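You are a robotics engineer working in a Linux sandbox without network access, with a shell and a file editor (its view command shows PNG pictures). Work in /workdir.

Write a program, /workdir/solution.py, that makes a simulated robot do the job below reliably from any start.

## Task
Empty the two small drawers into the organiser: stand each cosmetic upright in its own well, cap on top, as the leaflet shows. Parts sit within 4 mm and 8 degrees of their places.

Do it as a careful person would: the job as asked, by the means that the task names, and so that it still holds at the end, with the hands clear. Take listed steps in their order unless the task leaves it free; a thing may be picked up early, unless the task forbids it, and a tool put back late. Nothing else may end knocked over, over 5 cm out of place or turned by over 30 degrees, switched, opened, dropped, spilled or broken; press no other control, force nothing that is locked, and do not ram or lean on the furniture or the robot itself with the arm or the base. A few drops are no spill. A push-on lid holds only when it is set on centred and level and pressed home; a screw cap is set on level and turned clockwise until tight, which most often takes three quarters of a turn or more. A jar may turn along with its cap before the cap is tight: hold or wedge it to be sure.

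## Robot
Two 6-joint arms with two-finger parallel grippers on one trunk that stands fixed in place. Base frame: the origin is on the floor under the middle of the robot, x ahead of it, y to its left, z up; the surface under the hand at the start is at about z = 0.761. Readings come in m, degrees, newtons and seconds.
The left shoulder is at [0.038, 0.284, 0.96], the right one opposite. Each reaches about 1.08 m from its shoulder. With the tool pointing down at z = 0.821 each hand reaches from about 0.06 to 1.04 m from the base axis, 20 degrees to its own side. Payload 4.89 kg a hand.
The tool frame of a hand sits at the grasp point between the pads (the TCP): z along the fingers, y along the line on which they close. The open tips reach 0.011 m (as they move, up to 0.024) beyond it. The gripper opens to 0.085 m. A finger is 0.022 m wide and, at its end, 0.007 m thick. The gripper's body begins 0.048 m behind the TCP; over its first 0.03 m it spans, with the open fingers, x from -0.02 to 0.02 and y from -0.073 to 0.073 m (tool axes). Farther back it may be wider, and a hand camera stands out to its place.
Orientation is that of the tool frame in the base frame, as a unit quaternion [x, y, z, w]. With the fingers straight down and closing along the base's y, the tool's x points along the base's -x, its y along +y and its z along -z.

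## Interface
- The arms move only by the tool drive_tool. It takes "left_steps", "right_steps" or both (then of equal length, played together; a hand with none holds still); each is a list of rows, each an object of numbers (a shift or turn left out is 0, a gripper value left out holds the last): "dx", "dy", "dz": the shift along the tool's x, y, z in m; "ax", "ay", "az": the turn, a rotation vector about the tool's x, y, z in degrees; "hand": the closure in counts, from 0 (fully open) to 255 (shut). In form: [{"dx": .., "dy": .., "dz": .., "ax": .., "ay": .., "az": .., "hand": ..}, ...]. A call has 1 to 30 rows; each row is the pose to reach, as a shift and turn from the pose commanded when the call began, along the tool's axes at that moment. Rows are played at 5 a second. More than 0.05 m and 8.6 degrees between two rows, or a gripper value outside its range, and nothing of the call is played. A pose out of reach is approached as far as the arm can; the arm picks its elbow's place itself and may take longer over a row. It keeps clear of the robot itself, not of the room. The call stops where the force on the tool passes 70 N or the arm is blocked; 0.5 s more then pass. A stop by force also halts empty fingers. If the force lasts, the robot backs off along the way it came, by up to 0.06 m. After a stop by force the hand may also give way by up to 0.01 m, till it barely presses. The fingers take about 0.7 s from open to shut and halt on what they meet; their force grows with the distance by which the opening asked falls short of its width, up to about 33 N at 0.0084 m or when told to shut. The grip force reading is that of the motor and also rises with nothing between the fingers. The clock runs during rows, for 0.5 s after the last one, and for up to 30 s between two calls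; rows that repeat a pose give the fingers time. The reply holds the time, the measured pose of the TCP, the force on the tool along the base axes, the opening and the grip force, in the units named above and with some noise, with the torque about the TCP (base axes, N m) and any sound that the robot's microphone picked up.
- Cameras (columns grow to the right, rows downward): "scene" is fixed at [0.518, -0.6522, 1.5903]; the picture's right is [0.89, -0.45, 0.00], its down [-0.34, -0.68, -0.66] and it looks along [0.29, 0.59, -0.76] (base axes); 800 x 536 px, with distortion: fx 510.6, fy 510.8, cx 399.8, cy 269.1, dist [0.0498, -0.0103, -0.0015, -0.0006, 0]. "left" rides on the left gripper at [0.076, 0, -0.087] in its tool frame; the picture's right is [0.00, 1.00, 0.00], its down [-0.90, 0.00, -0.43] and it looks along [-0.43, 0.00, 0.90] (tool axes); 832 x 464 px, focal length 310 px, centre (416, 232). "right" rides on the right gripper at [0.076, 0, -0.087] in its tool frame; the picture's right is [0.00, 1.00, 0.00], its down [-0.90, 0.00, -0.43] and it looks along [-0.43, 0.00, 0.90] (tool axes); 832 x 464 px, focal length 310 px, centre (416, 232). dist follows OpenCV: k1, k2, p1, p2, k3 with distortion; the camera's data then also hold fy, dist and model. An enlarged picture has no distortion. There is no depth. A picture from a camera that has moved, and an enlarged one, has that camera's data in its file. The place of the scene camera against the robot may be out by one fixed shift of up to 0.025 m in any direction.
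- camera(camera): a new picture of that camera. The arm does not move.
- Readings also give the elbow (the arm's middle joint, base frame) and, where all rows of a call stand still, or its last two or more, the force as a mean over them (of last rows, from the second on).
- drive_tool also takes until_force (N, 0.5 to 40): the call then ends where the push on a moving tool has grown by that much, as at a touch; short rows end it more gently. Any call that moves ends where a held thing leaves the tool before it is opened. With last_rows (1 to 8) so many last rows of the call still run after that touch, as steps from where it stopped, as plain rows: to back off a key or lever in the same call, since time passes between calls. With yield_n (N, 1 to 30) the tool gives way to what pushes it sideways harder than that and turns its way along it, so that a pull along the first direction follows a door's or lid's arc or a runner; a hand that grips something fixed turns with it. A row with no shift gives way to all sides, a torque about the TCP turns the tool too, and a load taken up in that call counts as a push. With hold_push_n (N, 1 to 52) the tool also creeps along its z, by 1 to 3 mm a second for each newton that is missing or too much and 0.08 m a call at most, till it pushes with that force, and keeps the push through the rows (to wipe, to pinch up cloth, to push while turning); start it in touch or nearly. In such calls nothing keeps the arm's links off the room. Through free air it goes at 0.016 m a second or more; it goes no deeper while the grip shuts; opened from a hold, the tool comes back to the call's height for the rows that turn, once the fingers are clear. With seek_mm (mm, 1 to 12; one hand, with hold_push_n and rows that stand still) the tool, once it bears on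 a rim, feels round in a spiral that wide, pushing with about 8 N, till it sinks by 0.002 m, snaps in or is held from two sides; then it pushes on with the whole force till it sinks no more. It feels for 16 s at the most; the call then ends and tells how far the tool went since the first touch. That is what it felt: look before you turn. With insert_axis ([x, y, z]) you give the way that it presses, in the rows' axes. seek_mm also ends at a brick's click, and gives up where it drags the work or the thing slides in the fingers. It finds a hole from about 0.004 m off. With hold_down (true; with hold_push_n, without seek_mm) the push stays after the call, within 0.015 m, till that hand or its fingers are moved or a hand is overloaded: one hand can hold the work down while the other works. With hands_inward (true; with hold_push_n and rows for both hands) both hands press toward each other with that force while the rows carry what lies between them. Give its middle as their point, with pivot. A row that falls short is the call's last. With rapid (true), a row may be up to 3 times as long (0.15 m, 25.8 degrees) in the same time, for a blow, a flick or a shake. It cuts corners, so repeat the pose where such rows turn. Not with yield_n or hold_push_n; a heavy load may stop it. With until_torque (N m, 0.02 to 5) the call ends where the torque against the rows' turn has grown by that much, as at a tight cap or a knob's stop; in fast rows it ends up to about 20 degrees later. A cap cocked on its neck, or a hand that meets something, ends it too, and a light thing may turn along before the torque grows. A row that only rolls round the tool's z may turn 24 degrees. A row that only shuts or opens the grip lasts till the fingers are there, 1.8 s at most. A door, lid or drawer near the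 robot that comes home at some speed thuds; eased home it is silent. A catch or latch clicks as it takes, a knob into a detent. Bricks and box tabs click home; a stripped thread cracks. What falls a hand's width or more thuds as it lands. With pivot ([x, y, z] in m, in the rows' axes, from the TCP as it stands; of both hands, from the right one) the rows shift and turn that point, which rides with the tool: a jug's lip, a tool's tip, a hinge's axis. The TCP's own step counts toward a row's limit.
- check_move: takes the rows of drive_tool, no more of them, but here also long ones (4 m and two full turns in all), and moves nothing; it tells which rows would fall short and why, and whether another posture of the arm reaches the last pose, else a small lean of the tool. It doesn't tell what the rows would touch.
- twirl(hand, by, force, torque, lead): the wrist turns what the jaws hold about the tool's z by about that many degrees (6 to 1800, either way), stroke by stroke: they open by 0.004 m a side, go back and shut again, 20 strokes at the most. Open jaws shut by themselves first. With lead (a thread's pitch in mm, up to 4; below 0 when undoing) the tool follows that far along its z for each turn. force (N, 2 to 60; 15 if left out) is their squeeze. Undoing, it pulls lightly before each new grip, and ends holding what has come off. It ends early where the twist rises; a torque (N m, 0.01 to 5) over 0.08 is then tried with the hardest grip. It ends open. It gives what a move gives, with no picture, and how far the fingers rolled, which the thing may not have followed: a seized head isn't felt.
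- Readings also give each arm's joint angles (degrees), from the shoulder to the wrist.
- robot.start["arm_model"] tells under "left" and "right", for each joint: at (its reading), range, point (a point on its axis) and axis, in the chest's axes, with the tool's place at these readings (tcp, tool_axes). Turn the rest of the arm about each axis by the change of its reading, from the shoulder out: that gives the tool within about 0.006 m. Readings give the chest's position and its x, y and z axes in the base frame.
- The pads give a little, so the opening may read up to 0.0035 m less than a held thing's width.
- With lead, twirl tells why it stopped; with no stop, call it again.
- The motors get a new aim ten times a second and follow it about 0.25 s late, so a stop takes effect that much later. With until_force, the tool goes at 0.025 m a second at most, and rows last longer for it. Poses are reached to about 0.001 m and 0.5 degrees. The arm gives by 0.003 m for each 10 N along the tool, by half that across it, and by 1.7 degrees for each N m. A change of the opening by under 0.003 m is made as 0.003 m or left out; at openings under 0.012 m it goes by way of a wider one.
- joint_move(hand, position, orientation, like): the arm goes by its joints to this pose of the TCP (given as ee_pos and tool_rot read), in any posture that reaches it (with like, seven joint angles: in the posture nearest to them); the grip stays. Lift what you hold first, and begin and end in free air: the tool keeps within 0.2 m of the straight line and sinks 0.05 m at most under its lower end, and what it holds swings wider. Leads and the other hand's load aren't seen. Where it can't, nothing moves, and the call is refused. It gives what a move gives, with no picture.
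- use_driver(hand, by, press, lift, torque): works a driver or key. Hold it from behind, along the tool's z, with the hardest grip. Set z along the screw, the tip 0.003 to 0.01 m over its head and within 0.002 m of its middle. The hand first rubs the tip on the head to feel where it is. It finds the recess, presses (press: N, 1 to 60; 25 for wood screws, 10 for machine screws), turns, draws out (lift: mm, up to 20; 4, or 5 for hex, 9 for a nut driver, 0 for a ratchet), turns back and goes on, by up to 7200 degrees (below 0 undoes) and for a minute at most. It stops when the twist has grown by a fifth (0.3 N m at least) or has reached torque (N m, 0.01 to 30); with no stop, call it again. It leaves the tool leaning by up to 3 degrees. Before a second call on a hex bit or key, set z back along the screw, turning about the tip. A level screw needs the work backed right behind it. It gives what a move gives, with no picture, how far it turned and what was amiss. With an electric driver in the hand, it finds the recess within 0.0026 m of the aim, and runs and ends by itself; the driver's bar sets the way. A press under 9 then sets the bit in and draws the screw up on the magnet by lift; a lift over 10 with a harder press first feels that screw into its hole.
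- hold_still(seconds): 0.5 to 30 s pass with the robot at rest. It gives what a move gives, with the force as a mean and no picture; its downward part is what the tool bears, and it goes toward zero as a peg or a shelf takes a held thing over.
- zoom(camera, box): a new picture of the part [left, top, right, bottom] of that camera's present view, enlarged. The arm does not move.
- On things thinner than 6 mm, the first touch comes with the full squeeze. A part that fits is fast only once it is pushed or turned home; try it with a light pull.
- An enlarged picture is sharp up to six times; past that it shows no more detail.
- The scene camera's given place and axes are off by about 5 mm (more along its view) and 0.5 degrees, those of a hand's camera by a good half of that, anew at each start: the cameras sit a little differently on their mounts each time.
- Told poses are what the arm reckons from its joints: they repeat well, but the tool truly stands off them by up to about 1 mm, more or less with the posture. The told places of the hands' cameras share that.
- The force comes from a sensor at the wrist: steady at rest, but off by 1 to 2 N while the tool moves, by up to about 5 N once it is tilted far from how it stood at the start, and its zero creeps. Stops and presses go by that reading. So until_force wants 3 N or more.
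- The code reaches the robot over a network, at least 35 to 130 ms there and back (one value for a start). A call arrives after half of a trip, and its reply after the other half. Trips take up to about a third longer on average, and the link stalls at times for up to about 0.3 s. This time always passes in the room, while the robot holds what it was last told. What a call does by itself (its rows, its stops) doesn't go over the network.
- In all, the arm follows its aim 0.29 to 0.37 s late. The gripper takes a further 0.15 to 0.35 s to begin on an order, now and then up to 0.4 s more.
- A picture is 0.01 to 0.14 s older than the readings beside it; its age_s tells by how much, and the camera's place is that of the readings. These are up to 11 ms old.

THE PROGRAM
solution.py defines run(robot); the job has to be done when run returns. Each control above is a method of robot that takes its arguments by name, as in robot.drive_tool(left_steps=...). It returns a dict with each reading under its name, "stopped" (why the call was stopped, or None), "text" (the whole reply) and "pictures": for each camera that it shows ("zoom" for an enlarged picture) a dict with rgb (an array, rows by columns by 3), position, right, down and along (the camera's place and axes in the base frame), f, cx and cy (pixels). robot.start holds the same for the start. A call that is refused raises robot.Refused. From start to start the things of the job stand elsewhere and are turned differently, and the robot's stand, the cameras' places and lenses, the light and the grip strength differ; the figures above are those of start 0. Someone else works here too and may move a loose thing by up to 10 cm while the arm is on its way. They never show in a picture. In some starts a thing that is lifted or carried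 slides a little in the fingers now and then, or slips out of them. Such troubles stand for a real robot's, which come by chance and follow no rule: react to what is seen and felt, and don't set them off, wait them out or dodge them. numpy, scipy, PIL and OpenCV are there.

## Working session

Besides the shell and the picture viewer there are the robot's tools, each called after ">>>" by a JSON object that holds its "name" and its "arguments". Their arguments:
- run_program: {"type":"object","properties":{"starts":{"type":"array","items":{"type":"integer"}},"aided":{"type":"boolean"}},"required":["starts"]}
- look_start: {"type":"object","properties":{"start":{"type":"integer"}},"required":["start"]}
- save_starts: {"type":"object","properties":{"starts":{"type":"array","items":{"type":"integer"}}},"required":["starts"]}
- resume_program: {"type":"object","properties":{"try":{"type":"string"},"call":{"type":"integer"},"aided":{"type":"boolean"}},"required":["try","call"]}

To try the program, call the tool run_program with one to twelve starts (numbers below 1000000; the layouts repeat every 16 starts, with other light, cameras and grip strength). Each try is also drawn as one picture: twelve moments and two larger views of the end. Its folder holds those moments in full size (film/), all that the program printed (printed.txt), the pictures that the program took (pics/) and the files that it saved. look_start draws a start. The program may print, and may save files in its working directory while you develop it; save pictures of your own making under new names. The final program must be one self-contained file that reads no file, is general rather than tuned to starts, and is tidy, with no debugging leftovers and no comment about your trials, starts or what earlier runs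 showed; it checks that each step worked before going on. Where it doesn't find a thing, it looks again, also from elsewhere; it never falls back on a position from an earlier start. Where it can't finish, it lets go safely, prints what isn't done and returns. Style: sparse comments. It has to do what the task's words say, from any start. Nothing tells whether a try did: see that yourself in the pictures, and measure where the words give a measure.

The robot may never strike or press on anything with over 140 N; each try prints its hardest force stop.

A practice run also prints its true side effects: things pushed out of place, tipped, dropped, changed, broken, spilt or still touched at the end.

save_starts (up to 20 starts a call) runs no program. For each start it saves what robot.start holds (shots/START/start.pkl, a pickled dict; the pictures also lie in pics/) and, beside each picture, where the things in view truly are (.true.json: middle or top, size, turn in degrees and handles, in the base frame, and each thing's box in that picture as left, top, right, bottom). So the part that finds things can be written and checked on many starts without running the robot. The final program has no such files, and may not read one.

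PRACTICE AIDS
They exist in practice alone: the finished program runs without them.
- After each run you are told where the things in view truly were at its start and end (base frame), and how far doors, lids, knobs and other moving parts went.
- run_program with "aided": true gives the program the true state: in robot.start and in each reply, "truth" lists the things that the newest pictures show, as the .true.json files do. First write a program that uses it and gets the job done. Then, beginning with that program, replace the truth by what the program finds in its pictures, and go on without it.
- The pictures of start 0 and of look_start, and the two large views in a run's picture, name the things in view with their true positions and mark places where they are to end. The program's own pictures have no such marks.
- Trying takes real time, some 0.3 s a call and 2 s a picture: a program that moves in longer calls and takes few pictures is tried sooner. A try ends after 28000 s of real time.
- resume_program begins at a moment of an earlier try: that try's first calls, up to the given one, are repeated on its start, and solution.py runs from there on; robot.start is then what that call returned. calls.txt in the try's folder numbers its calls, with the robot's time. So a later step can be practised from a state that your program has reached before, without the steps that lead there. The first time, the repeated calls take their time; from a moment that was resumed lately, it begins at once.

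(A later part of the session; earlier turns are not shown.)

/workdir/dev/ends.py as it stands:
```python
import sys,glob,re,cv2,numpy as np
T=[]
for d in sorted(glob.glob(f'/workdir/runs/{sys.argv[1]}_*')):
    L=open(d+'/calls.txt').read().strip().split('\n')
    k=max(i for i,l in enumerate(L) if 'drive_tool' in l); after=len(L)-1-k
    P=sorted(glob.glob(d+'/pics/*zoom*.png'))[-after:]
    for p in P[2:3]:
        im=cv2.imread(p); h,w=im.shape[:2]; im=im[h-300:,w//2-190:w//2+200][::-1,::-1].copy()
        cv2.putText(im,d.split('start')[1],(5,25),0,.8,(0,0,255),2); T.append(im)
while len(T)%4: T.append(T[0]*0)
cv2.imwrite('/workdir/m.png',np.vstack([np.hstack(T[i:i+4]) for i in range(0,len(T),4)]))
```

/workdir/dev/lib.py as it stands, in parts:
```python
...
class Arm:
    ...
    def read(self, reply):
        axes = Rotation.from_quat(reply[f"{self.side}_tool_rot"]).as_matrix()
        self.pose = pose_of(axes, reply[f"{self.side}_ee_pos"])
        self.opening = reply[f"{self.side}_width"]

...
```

View /workdir/m.png

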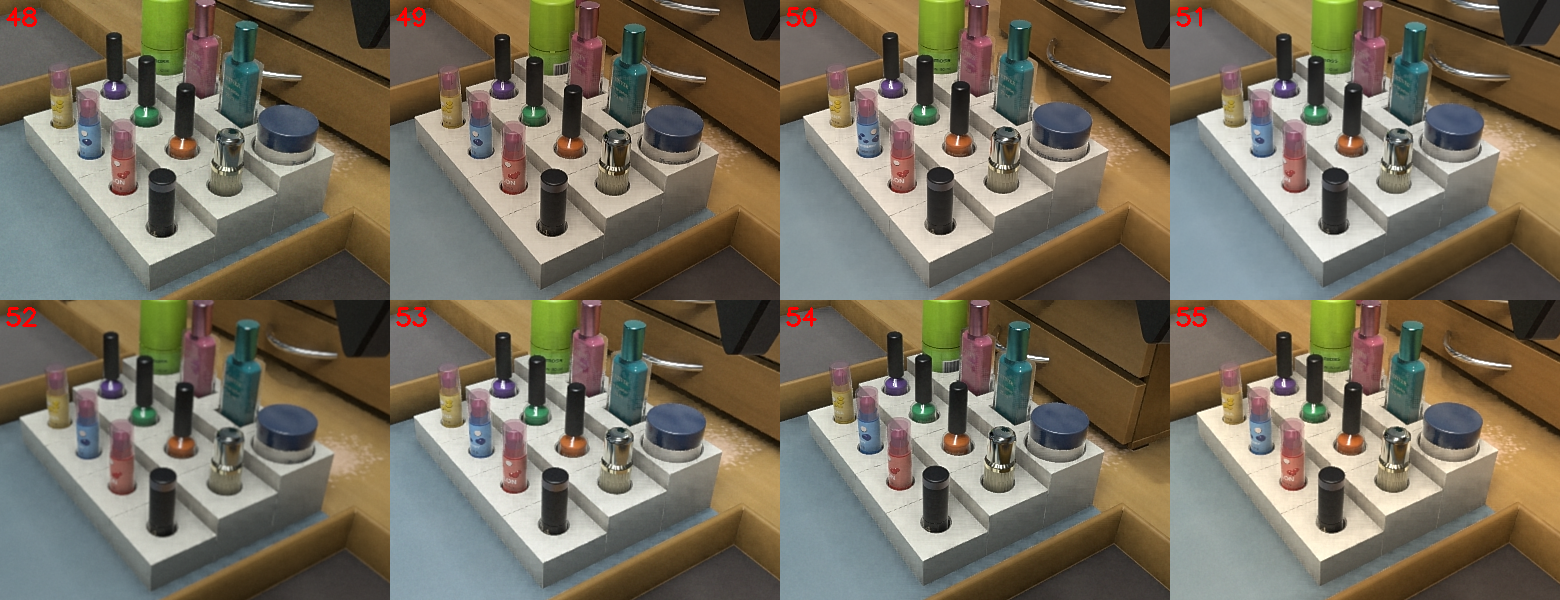

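>>> {"name": "run_program", "arguments": {"starts": [56,57,58,59,60,61,62,63]}}

```text
start 56: the program ran to its end; ended at 631 s after 376 calls; force stops 0; side effects: none; picture: runs/019_start56/film.png
truly, at the start (base frame, m): cosmetics organiser middle [0.891, -0.216, 0.798], turned -93.0 degrees; banana lip balm middle [0.743, -0.479, 0.784], turned -89.0 degrees; blueberry lip balm middle [0.773, 0.135, 0.784], turned -96.0 degrees; melon lip balm middle [0.762, -0.011, 0.784], turned -88.0 degrees; brick lipstick middle [0.749, -0.408, 0.784], turned -99.0 degrees; lilac nail varnish middle [0.877, -0.562, 0.814], turned -123.0 degrees; mint nail varnish middle [0.981, 0.044, 0.809], turned -146.0 degrees; apricot nail varnish middle [0.742, -0.556, 0.814], turned -73.0 degrees; musk oil roller middle [0.771, 0.06, 0.786], turned -92.0 degrees; lime roll-on middle [0.883, -0.488, 0.82], turned -123.0 degrees; lotus cologne middle [0.87, -0.412, 0.784], turned -91.0 degrees; vetiver cologne middle [0.89, -0.019, 0.784], turned -95.0 degrees; night cream jar middle [0.881, 0.087, 0.798], turned -130.0 degrees; small drawer middle [0.797, -0.484, 0.793], turned -93.0 degrees; small drawer middle [0.822, 0.06, 0.793], turned -93.0 degrees; grey work board middle [0.813, -0.212, 0.767], turned -93.0 degrees
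truly, at the end (base frame, m): cosmetics organiser middle [0.891, -0.216, 0.798], turned -93.0 degrees; banana lip balm middle [0.841, -0.133, 0.813], turned -105.0 degrees; blueberry lip balm middle [0.838, -0.186, 0.813], turned -66.0 degrees; melon lip balm middle [0.836, -0.239, 0.813], turned -104.0 degrees; brick lipstick middle [0.833, -0.294, 0.808], turned -81.0 degrees; lilac nail varnish middle [0.894, -0.135, 0.829], turned -100.0 degrees; mint nail varnish middle [0.893, -0.189, 0.829], turned -166.0 degrees; apricot nail varnish middle [0.89, -0.242, 0.829], turned -59.0 degrees; musk oil roller middle [0.888, -0.297, 0.823], turned -81.0 degrees; lime roll-on middle [0.949, -0.138, 0.85], turned -49.0 degrees; lotus cologne middle [0.947, -0.192, 0.855], turned -93.0 degrees; vetiver cologne middle [0.945, -0.246, 0.855], turned -94.0 degrees; night cream jar middle [0.941, -0.299, 0.828], turned -161.0 degrees; small drawer middle [0.797, -0.484, 0.793], turned -93.0 degrees; small drawer middle [0.822, 0.06, 0.793], turned -93.0 degrees; face wash tube cap middle [0.869, -0.669, 0.796], turned 85.0 degrees
truly, parts that move: upper vanity chest drawer slides from 0 (shut) to 150 (open) mm: 0 at the start, 0 to 0 on the way, 0 at the end; lower vanity chest drawer slides from 0 (shut) to 150 (open) mm: 0 at the start, 0 to 0 on the way, 0 at the end

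start 57: the program ran to its end; ended at 526 s after 313 calls; force stops 0; side effects: none; picture: runs/019_start57/film.png
truly, at the start (base frame, m): cosmetics organiser middle [0.888, -0.052, 0.803], turned -85.0 degrees; banana lip balm middle [0.778, -0.334, 0.789], turned -81.0 degrees; blueberry lip balm middle [0.721, 0.279, 0.789], turned -88.0 degrees; melon lip balm middle [0.731, 0.132, 0.789], turned -80.0 degrees; brick lipstick middle [0.774, -0.263, 0.789], turned -91.0 degrees; lilac nail varnish middle [0.922, -0.398, 0.819], turned -115.0 degrees; mint nail varnish middle [0.861, 0.253, 0.819], turned 58.0 degrees; apricot nail varnish middle [0.788, -0.41, 0.819], turned -65.0 degrees; musk oil roller middle [0.73, 0.204, 0.79], turned -84.0 degrees; lime roll-on middle [0.917, -0.323, 0.825], turned -115.0 degrees; lotus cologne middle [0.894, -0.25, 0.789], turned -83.0 degrees; vetiver cologne middle [0.859, 0.143, 0.789], turned -87.0 degrees; night cream jar middle [0.957, 0.222, 0.795], turned -82.0 degrees; small drawer middle [0.78, 0.211, 0.798], turned -85.0 degrees; grey work board middle [0.81, -0.06, 0.772], turned -85.0 degrees; small drawer middle [0.832, -0.331, 0.798], turned -85.0 degrees
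truly, at the end (base frame, m): cosmetics organiser middle [0.888, -0.052, 0.803], turned -85.0 degrees; banana lip balm middle [0.826, 0.023, 0.818], turned -81.0 degrees; blueberry lip balm middle [0.831, -0.032, 0.818], turned -103.0 degrees; melon lip balm middle [0.836, -0.085, 0.818], turned -111.0 degrees; brick lipstick middle [0.841, -0.138, 0.813], turned -74.0 degrees; lilac nail varnish middle [0.881, 0.028, 0.834], turned -95.0 degrees; mint nail varnish middle [0.885, -0.026, 0.834], turned 33.0 degrees; apricot nail varnish middle [0.89, -0.079, 0.834], turned -37.0 degrees; musk oil roller middle [0.896, -0.134, 0.828], turned -103.0 degrees; lime roll-on middle [0.933, 0.034, 0.855], turned -129.0 degrees; lotus cologne middle [0.94, -0.021, 0.859], turned -85.0 degrees; vetiver cologne middle [0.945, -0.075, 0.859], turned -85.0 degrees; night cream jar middle [0.95, -0.128, 0.832], turned -117.0 degrees; small drawer middle [0.78, 0.211, 0.798], turned -85.0 degrees; small drawer middle [0.832, -0.331, 0.798], turned -85.0 degrees; grey work board middle [0.81, -0.06, 0.772], turned -85.0 degrees
truly, parts that move: upper vanity chest drawer slides from 0 (shut) to 150 (open) mm: 0 at the start, 0 to 0 on the way, 0 at the end; lower vanity chest drawer slides from 0 (shut) to 150 (open) mm: 0 at the start, 0 to 0 on the way, 0 at the end

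start 58: the program ran to its end; ended at 680 s after 403 calls; force stops 0; side effects: none; picture: runs/019_start58/film.png
truly, at the start (base frame, m): cosmetics organiser middle [0.892, -0.206, 0.795], turned -94.0 degrees; banana lip balm middle [0.738, -0.467, 0.781], turned -90.0 degrees; blueberry lip balm middle [0.781, 0.147, 0.781], turned -97.0 degrees; melon lip balm middle [0.767, 0.001, 0.781], turned -89.0 degrees; brick lipstick middle [0.746, -0.396, 0.781], turned -100.0 degrees; lilac nail varnish middle [0.871, -0.553, 0.811], turned -124.0 degrees; mint nail varnish middle [1.01, 0.006, 0.8], turned 85.0 degrees; apricot nail varnish middle [0.736, -0.544, 0.811], turned -74.0 degrees; musk oil roller middle [0.777, 0.072, 0.783], turned -93.0 degrees; lime roll-on middle [0.878, -0.478, 0.817], turned -124.0 degrees; lotus cologne middle [0.867, -0.402, 0.781], turned -92.0 degrees; vetiver cologne middle [0.895, -0.009, 0.781], turned -96.0 degrees; night cream jar middle [0.895, 0.072, 0.794], turned -165.0 degrees; small drawer middle [0.792, -0.472, 0.79], turned -94.0 degrees; grey work board middle [0.814, -0.201, 0.764], turned -94.0 degrees; face wash tube cap middle [0.861, -0.659, 0.793], turned 84.0 degrees
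truly, at the end (base frame, m): cosmetics organiser middle [0.892, -0.206, 0.795], turned -94.0 degrees; banana lip balm middle [0.843, -0.121, 0.81], turned -91.0 degrees; blueberry lip balm middle [0.839, -0.176, 0.81], turned -68.0 degrees; melon lip balm middle [0.836, -0.229, 0.81], turned -91.0 degrees; brick lipstick middle [0.832, -0.283, 0.805], turned -83.0 degrees; lilac nail varnish middle [0.898, -0.126, 0.826], turned -110.0 degrees; mint nail varnish middle [0.893, -0.179, 0.826], turned 66.0 degrees; apricot nail varnish middle [0.89, -0.232, 0.826], turned -35.0 degrees; musk oil roller middle [0.887, -0.287, 0.82], turned -82.0 degrees; lime roll-on middle [0.952, -0.129, 0.847], turned -65.0 degrees; lotus cologne middle [0.948, -0.182, 0.852], turned -93.0 degrees; vetiver cologne middle [0.943, -0.236, 0.852], turned 85.0 degrees; night cream jar middle [0.941, -0.291, 0.824], turned 163.0 degrees; small drawer middle [0.828, 0.071, 0.79], turned -94.0 degrees; small drawer middle [0.792, -0.472, 0.79], turned -94.0 degrees; face wash tube cap middle [0.861, -0.659, 0.793], turned 84.0 degrees
truly, parts that move: upper vanity chest drawer slides from 0 (shut) to 150 (open) mm: 0 at the start, 0 to 0 on the way, 0 at the end; lower vanity chest drawer slides from 0 (shut) to 150 (open) mm: 0 at the start, 0 to 0 on the way, 0 at the end
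vetiver cologne: it has left the fingers

start 59: the program ran to its end; ended at 536 s after 314 calls; force stops 0; side effects: none; picture: runs/019_start59/film.png
truly, at the start (base frame, m): cosmetics organiser middle [0.892, -0.066, 0.804], turned -94.0 degrees; banana lip balm middle [0.737, -0.327, 0.79], turned -90.0 degrees; blueberry lip balm middle [0.782, 0.287, 0.79], turned -97.0 degrees; melon lip balm middle [0.768, 0.141, 0.79], turned -89.0 degrees; brick lipstick middle [0.745, -0.256, 0.79], turned -100.0 degrees; lilac nail varnish middle [0.87, -0.413, 0.82], turned -124.0 degrees; mint nail varnish middle [0.942, 0.221, 0.82], turned -178.0 degrees; apricot nail varnish middle [0.735, -0.403, 0.82], turned -74.0 degrees; musk oil roller middle [0.778, 0.212, 0.792], turned -93.0 degrees; lime roll-on middle [0.877, -0.338, 0.826], turned -124.0 degrees; lotus cologne middle [0.866, -0.262, 0.79], turned -92.0 degrees; vetiver cologne middle [0.896, 0.131, 0.79], turned -96.0 degrees; night cream jar middle [0.876, 0.25, 0.803], turned 89.0 degrees; small drawer middle [0.791, -0.332, 0.799], turned -94.0 degrees; small drawer middle [0.829, 0.211, 0.799], turned -94.0 degrees
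truly, at the end (base frame, m): cosmetics organiser middle [0.892, -0.066, 0.804], turned -94.0 degrees; banana lip balm middle [0.844, 0.019, 0.819], turned -90.0 degrees; blueberry lip balm middle [0.84, -0.036, 0.819], turned -97.0 degrees; melon lip balm middle [0.836, -0.089, 0.819], turned -90.0 degrees; brick lipstick middle [0.833, -0.143, 0.814], turned -83.0 degrees; lilac nail varnish middle [0.897, 0.015, 0.835], turned -122.0 degrees; mint nail varnish middle [0.894, -0.04, 0.835], turned 161.0 degrees; apricot nail varnish middle [0.89, -0.093, 0.835], turned -51.0 degrees; musk oil roller middle [0.887, -0.148, 0.829], turned -82.0 degrees; lime roll-on middle [0.952, 0.011, 0.856], turned -53.0 degrees; lotus cologne middle [0.947, -0.043, 0.86], turned -94.0 degrees; vetiver cologne middle [0.944, -0.096, 0.86], turned -94.0 degrees; night cream jar middle [0.941, -0.151, 0.833], turned 70.0 degrees; small drawer middle [0.791, -0.332, 0.799], turned -94.0 degrees; small drawer middle [0.829, 0.211, 0.799], turned -94.0 degrees; face wash tube cap middle [0.859, -0.519, 0.802], turned 84.0 degrees
truly, parts that move: upper vanity chest drawer slides from 0 (shut) to 150 (open) mm: 0 at the start, 0 to 0 on the way, 0 at the end; lower vanity chest drawer slides from 0 (shut) to 150 (open) mm: 0 at the start, 0 to 0 on the way, 0 at the end

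start 60: the program ran to its end; ended at 549 s after 318 calls; force stops 0; side effects: none; picture: runs/019_start60/film.png
truly, at the start (base frame, m): cosmetics organiser middle [0.905, -0.058, 0.79], turned -86.0 degrees; banana lip balm middle [0.789, -0.337, 0.776], turned -82.0 degrees; blueberry lip balm middle [0.747, 0.277, 0.776], turned -89.0 degrees; melon lip balm middle [0.753, 0.13, 0.776], turned -81.0 degrees; brick lipstick middle [0.786, -0.266, 0.776], turned -92.0 degrees; lilac nail varnish middle [0.932, -0.404, 0.806], turned -116.0 degrees; mint nail varnish middle [0.874, 0.191, 0.806], turned -156.0 degrees; apricot nail varnish middle [0.797, -0.414, 0.806], turned -66.0 degrees; musk oil roller middle [0.753, 0.201, 0.778], turned -85.0 degrees; lime roll-on middle [0.928, -0.329, 0.812], turned -116.0 degrees; lotus cologne middle [0.907, -0.256, 0.776], turned -84.0 degrees; vetiver cologne middle [0.881, 0.138, 0.776], turned -88.0 degrees; night cream jar middle [0.912, 0.296, 0.79], turned -64.0 degrees; small drawer middle [0.843, -0.335, 0.785], turned -86.0 degrees; grey work board middle [0.827, -0.064, 0.759], turned -86.0 degrees; small drawer middle [0.804, 0.207, 0.785], turned -86.0 degrees
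truly, at the end (base frame, m): cosmetics organiser middle [0.905, -0.058, 0.79], turned -86.0 degrees; banana lip balm middle [0.846, 0.02, 0.805], turned -82.0 degrees; blueberry lip balm middle [0.85, -0.035, 0.805], turned -105.0 degrees; melon lip balm middle [0.853, -0.089, 0.805], turned -112.0 degrees; brick lipstick middle [0.857, -0.143, 0.8], turned -74.0 degrees; lilac nail varnish middle [0.9, 0.023, 0.821], turned -95.0 degrees; mint nail varnish middle [0.903, -0.031, 0.821], turned -178.0 degrees; apricot nail varnish middle [0.907, -0.085, 0.821], turned -42.0 degrees; musk oil roller middle [0.911, -0.14, 0.815], turned -104.0 degrees; lime roll-on middle [0.953, 0.027, 0.842], turned -113.0 degrees; lotus cologne middle [0.958, -0.027, 0.847], turned -87.0 degrees; vetiver cologne middle [0.962, -0.082, 0.847], turned -87.0 degrees; night cream jar middle [0.966, -0.135, 0.82], turned -120.0 degrees; small drawer middle [0.843, -0.335, 0.785], turned -86.0 degrees; small drawer middle [0.804, 0.207, 0.785], turned -86.0 degrees; grey work board middle [0.827, -0.064, 0.759], turned -86.0 degrees
truly, parts that move: upper vanity chest drawer slides from 0 (shut) to 150 (open) mm: 0 at the start, 0 to 0 on the way, 0 at the end; lower vanity chest drawer slides from 0 (shut) to 150 (open) mm: 0 at the start, 0 to 0 on the way, 0 at the end

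start 61: the program ran to its end; ended at 526 s after 315 calls; force stops 0; side effects: none; picture: runs/019_start61/film.png
truly, at the start (base frame, m): cosmetics organiser middle [0.902, -0.081, 0.803], turned -92.0 degrees; banana lip balm middle [0.758, -0.347, 0.789], turned -88.0 degrees; blueberry lip balm middle [0.779, 0.268, 0.789], turned -95.0 degrees; melon lip balm middle [0.771, 0.122, 0.789], turned -87.0 degrees; brick lipstick middle [0.763, -0.276, 0.789], turned -98.0 degrees; lilac nail varnish middle [0.893, -0.428, 0.819], turned -122.0 degrees; mint nail varnish middle [0.916, 0.16, 0.819], turned -12.0 degrees; apricot nail varnish middle [0.758, -0.424, 0.819], turned -72.0 degrees; musk oil roller middle [0.778, 0.193, 0.79], turned -91.0 degrees; lime roll-on middle [0.898, -0.353, 0.825], turned -122.0 degrees; lotus cologne middle [0.884, -0.278, 0.789], turned -90.0 degrees; vetiver cologne middle [0.899, 0.116, 0.789], turned -94.0 degrees; night cream jar middle [0.879, 0.259, 0.802], turned 54.0 degrees; small drawer middle [0.829, 0.193, 0.798], turned -92.0 degrees; small drawer middle [0.812, -0.351, 0.798], turned -92.0 degrees; grey work board middle [0.824, -0.079, 0.772], turned -92.0 degrees
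truly, at the end (base frame, m): cosmetics organiser middle [0.902, -0.081, 0.803], turned -92.0 degrees; banana lip balm middle [0.852, 0.002, 0.818], turned -88.0 degrees; blueberry lip balm middle [0.85, -0.053, 0.818], turned -96.0 degrees; melon lip balm middle [0.848, -0.106, 0.818], turned -88.0 degrees; brick lipstick middle [0.845, -0.16, 0.813], turned -80.0 degrees; lilac nail varnish middle [0.906, -0.001, 0.834], turned -116.0 degrees; mint nail varnish middle [0.903, -0.055, 0.834], turned -20.0 degrees; apricot nail varnish middle [0.902, -0.108, 0.834], turned -49.0 degrees; musk oil roller middle [0.901, -0.163, 0.828], turned -81.0 degrees; lime roll-on middle [0.959, -0.002, 0.855], turned -38.0 degrees; lotus cologne middle [0.958, -0.057, 0.859], turned -92.0 degrees; vetiver cologne middle [0.956, -0.111, 0.859], turned -93.0 degrees; night cream jar middle [0.955, -0.164, 0.832], turned 20.0 degrees; small drawer middle [0.812, -0.35, 0.798], turned -92.0 degrees; small drawer middle [0.829, 0.193, 0.798], turned -92.0 degrees; face wash tube cap middle [0.891, -0.539, 0.801], turned 86.0 degrees
truly, parts that move: upper vanity chest drawer slides from 0 (shut) to 150 (open) mm: 0 at the start, 0 to 0 on the way, 0 at the end; lower vanity chest drawer slides from 0 (shut) to 150 (open) mm: 0 at the start, 0 to 0 on the way, 0 at the end

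start 62: the program ran to its end; ended at 522 s after 327 calls; force stops 0; side effects: none; picture: runs/019_start62/film.png
truly, at the start (base frame, m): cosmetics organiser middle [0.895, -0.114, 0.784], turned -93.0 degrees; banana lip balm middle [0.746, -0.377, 0.77], turned -89.0 degrees; blueberry lip balm middle [0.779, 0.237, 0.77], turned -96.0 degrees; melon lip balm middle [0.768, 0.091, 0.77], turned -88.0 degrees; brick lipstick middle [0.752, -0.306, 0.77], turned -99.0 degrees; lilac nail varnish middle [0.88, -0.461, 0.8], turned -123.0 degrees; mint nail varnish middle [0.88, 0.144, 0.8], turned -154.0 degrees; apricot nail varnish middle [0.745, -0.454, 0.8], turned -73.0 degrees; musk oil roller middle [0.776, 0.162, 0.772], turned -92.0 degrees; lime roll-on middle [0.885, -0.386, 0.807], turned -123.0 degrees; lotus cologne middle [0.873, -0.31, 0.77], turned -91.0 degrees; vetiver cologne middle [0.896, 0.083, 0.77], turned -95.0 degrees; night cream jar middle [1.014, 0.189, 0.776], turned 0.0 degrees; small drawer middle [0.8, -0.382, 0.779], turned -93.0 degrees; small drawer middle [0.827, 0.162, 0.779], turned -93.0 degrees; grey work board middle [0.818, -0.11, 0.753], turned -93.0 degrees
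truly, at the end (base frame, m): cosmetics organiser middle [0.896, -0.114, 0.784], turned -93.0 degrees; banana lip balm middle [0.846, -0.031, 0.799], turned -90.0 degrees; blueberry lip balm middle [0.844, -0.085, 0.799], turned -96.0 degrees; melon lip balm middle [0.841, -0.138, 0.799], turned -89.0 degrees; brick lipstick middle [0.838, -0.193, 0.794], turned -81.0 degrees; lilac nail varnish middle [0.9, -0.033, 0.815], turned -106.0 degrees; mint nail varnish middle [0.897, -0.087, 0.815], turned -173.0 degrees; apricot nail varnish middle [0.895, -0.141, 0.815], turned -46.0 degrees; musk oil roller middle [0.892, -0.195, 0.809], turned -81.0 degrees; lime roll-on middle [0.954, -0.036, 0.837], turned -66.0 degrees; lotus cologne middle [0.952, -0.091, 0.841], turned -93.0 degrees; vetiver cologne middle [0.949, -0.145, 0.841], turned -94.0 degrees; night cream jar middle [0.945, -0.198, 0.814], turned -23.0 degrees; small drawer middle [0.827, 0.162, 0.779], turned -93.0 degrees; small drawer middle [0.8, -0.382, 0.779], turned -93.0 degrees; grey work board middle [0.818, -0.11, 0.753], turned -93.0 degrees
truly, parts that move: upper vanity chest drawer slides from 0 (shut) to 150 (open) mm: 0 at the start, 0 to 0 on the way, 0 at the end; lower vanity chest drawer slides from 0 (shut) to 150 (open) mm: 0 at the start, 0 to 0 on the way, 0 at the end

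start 63: the program ran to its end; ended at 541 s after 328 calls; force stops 0; side effects: none; picture: runs/019_start63/film.png
truly, at the start (base frame, m): cosmetics organiser middle [0.866, -0.178, 0.797], turned -92.0 degrees; banana lip balm middle [0.72, -0.443, 0.783], turned -88.0 degrees; blueberry lip balm middle [0.745, 0.172, 0.783], turned -95.0 degrees; melon lip balm middle [0.735, 0.026, 0.783], turned -87.0 degrees; brick lipstick middle [0.726, -0.372, 0.783], turned -98.0 degrees; lilac nail varnish middle [0.855, -0.525, 0.813], turned -122.0 degrees; mint nail varnish middle [0.869, 0.163, 0.813], turned -129.0 degrees; apricot nail varnish middle [0.72, -0.52, 0.813], turned -72.0 degrees; musk oil roller middle [0.743, 0.096, 0.784], turned -91.0 degrees; lime roll-on middle [0.86, -0.45, 0.819], turned -122.0 degrees; lotus cologne middle [0.847, -0.375, 0.783], turned -90.0 degrees; vetiver cologne middle [0.863, 0.019, 0.783], turned -94.0 degrees; night cream jar middle [0.981, 0.027, 0.785], turned -160.0 degrees; small drawer middle [0.774, -0.447, 0.792], turned -92.0 degrees; small drawer middle [0.794, 0.097, 0.792], turned -92.0 degrees; face wash tube cap middle [0.861, -0.641, 0.795], turned 86.0 degrees
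truly, at the end (base frame, m): cosmetics organiser middle [0.866, -0.178, 0.797], turned -92.0 degrees; banana lip balm middle [0.815, -0.095, 0.812], turned -89.0 degrees; blueberry lip balm middle [0.813, -0.149, 0.812], turned -111.0 degrees; melon lip balm middle [0.811, -0.203, 0.812], turned -88.0 degrees; brick lipstick middle [0.809, -0.257, 0.807], turned -81.0 degrees; lilac nail varnish middle [0.869, -0.097, 0.828], turned -107.0 degrees; mint nail varnish middle [0.868, -0.151, 0.828], turned -160.0 degrees; apricot nail varnish middle [0.865, -0.205, 0.828], turned -45.0 degrees; musk oil roller middle [0.864, -0.259, 0.822], turned -96.0 degrees; lime roll-on middle [0.924, -0.099, 0.849], turned -54.0 degrees; lotus cologne middle [0.921, -0.153, 0.853], turned -91.0 degrees; vetiver cologne middle [0.919, -0.206, 0.853], turned -93.0 degrees; night cream jar middle [0.917, -0.26, 0.826], turned 169.0 degrees; small drawer middle [0.794, 0.097, 0.792], turned -92.0 degrees; small drawer middle [0.774, -0.447, 0.792], turned -92.0 degrees; grey work board middle [0.788, -0.175, 0.766], turned -92.0 degrees
truly, parts that move: upper vanity chest drawer slides from 0 (shut) to 150 (open) mm: 0 at the start, 0 to 0 on the way, 0 at the end; lower vanity chest drawer slides from 0 (shut) to 150 (open) mm: 0 at the start, 0 to 0 on the way, 0 at the end
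```

```bash
cd /workdir && python3 dev/ends.py 019; rm -rf runs/018_*/pics; for d in runs/019_*; do echo $d: $(cat $d/printed.txt); done
```

```text
runs/019_start56:
runs/019_start57:
runs/019_start58: vetiver cologne: it has left the fingers
runs/019_start59:
runs/019_start60:
runs/019_start61:
runs/019_start62:
runs/019_start63:
```

View /workdir/m.png

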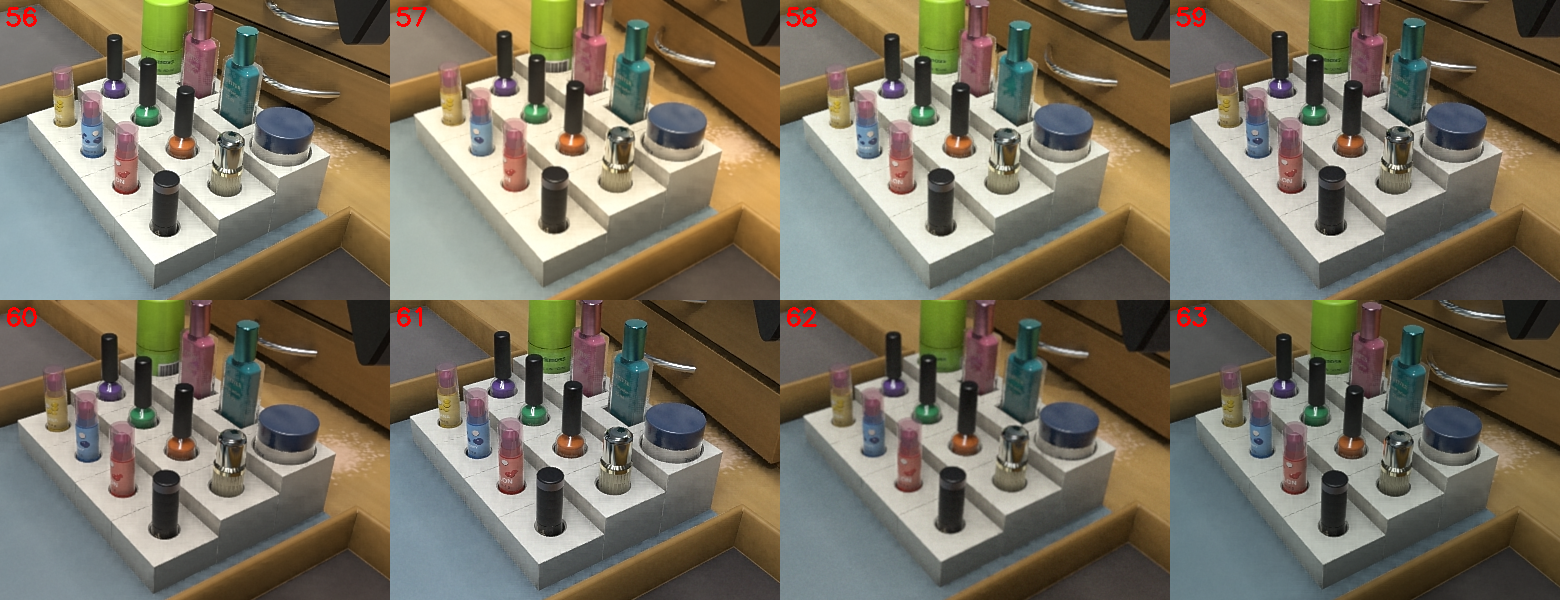

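View /workdir/runs/019_start58/film.png

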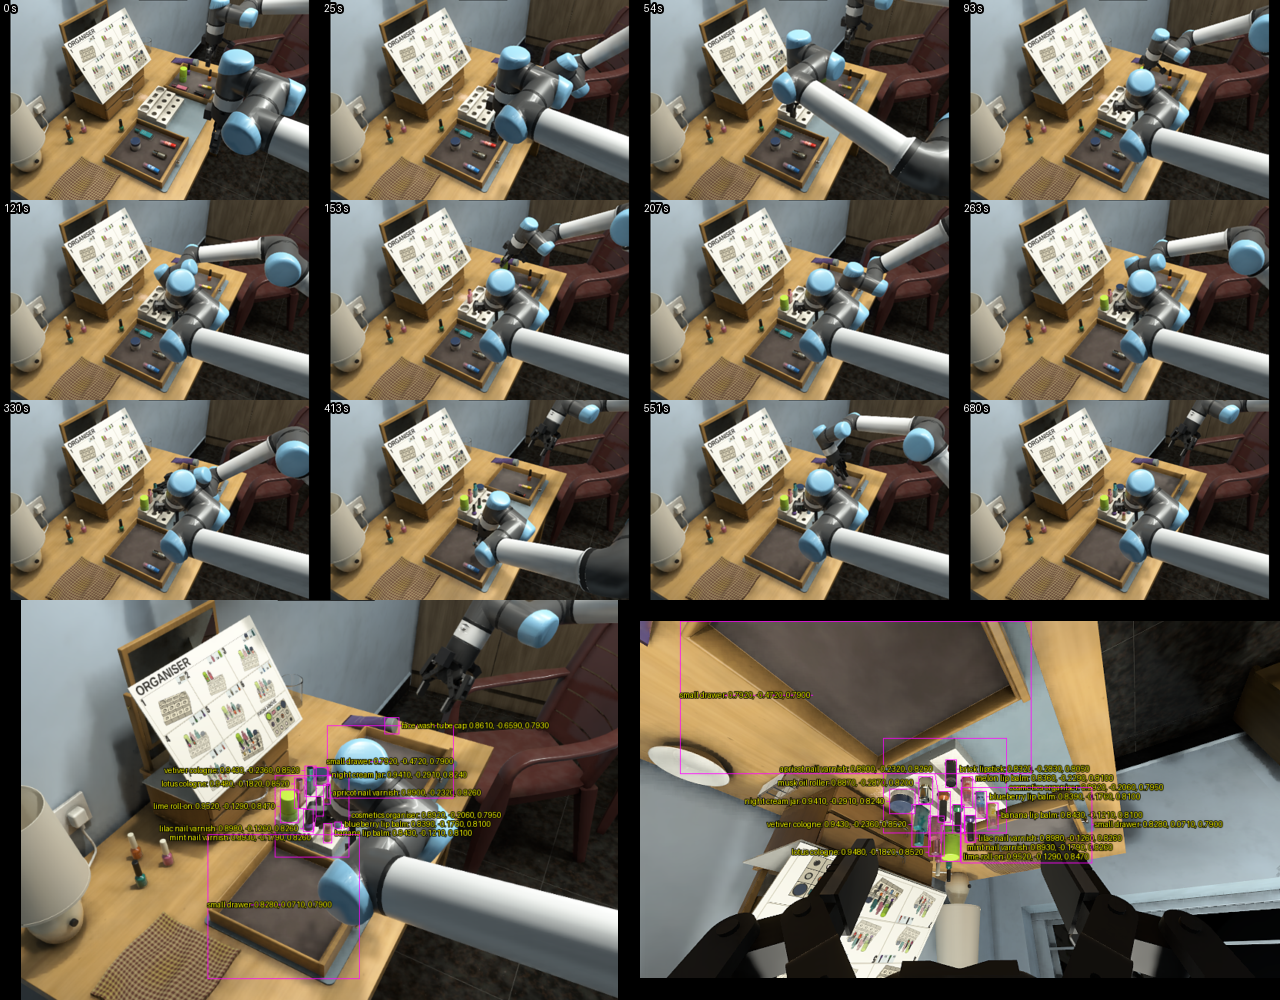

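```bash
cd /workdir && awk '$2>195 && $2<300' runs/019_start58/calls.txt | tr '\n' ';' | sed 's/drive_tool/D/g; s/zoom/z/g; s/ s / /g'; echo; ls runs/019_start58/pics | grep png | sed -n 1,12p | tr '\n' ' '; python3 - <<'E'
import glob,cv2,numpy as np
T=[]
for s in (58,59):
    d=f'runs/019_start{s}'; L=open(d+'/calls.txt').read().strip().split('\n')
    k=max(i for i,l in enumerate(L) if 'drive_tool' in l); after=len(L)-1-k
    P=sorted(glob.glob(d+'/pics/*zoom*.png'))[-after:]; print(after)
    for p in P[12:15]:
        im=cv2.imread(p); h,w=im.shape[:2]; T.append(cv2.resize(im[:,w//2-h//3:w//2+h//3],(260,390)))
cv2.imwrite('m.png',np.hstack(T))
E
```

```text
120 195.5 D;121 199.3 D;122 202.2 D;123 202.2 z;124 202.3 z;125 206.5 D;126 208.2 D;127 210.3 D;128 213.4 D;129 213.4 z;130 213.6 z;131 213.7 z;132 219.9 D;133 221.6 D;134 223.9 D;135 223.9 z;136 224.0 z;137 224.1 z;138 228.7 D;139 231.4 D;140 231.4 z;141 231.5 z;142 236.1 D;143 238.0 D;144 240.0 D;145 243.3 D;146 243.4 z;147 243.5 z;148 247.3 D;149 249.0 D;150 251.1 D;151 254.5 D;152 258.6 D;153 258.6 z;154 258.7 z;155 263.4 D;156 265.3 D;157 267.4 D;158 268.8 D;159 271.1 D;160 274.8 D;161 274.9 z;162 274.9 z;163 275.0 z;164 277.0 z;165 277.1 z;166 277.1 z;167 277.6 z;168 277.7 z;169 277.8 z;170 283.7 D;171 283.7 z;172 283.8 z;173 288.6 D;174 290.5 D;175 292.5 D;176 296.9 D;177 296.9 z;178 297.0 z;
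000_left.png 000_right.png 000_scene.png 001_zoom.png 002_zoom.png 003_zoom.png 004_zoom.png 009_zoom.png 012_zoom.png 014_zoom.png 017_zoom.png 021_zoom.png 34
38
```

View /workdir/m.png

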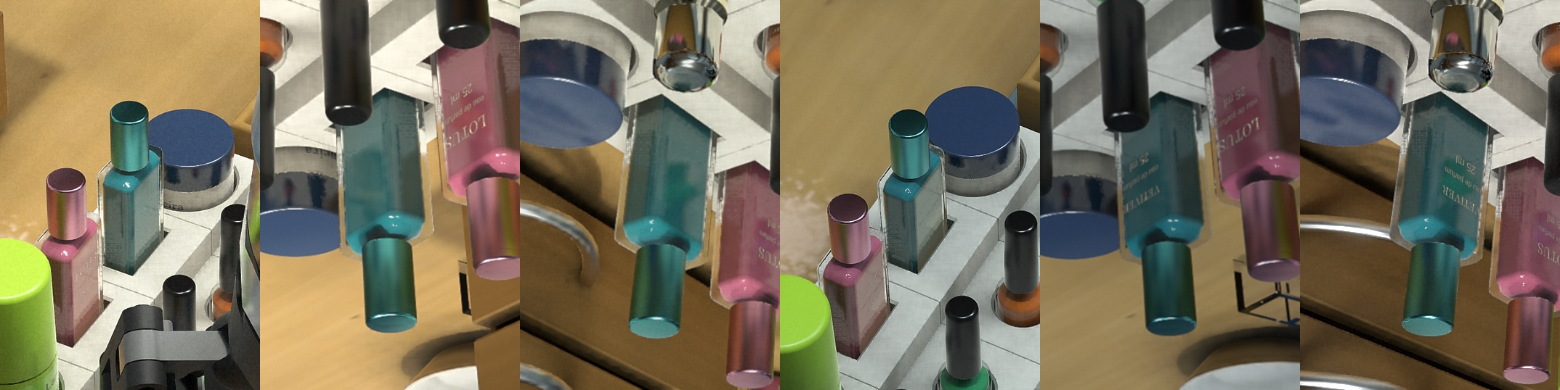

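```bash
cd /workdir && rm -rf runs/019_*/pics; cmp solution.py runs/019_start58/solution.py && echo same
```

```text
same
```

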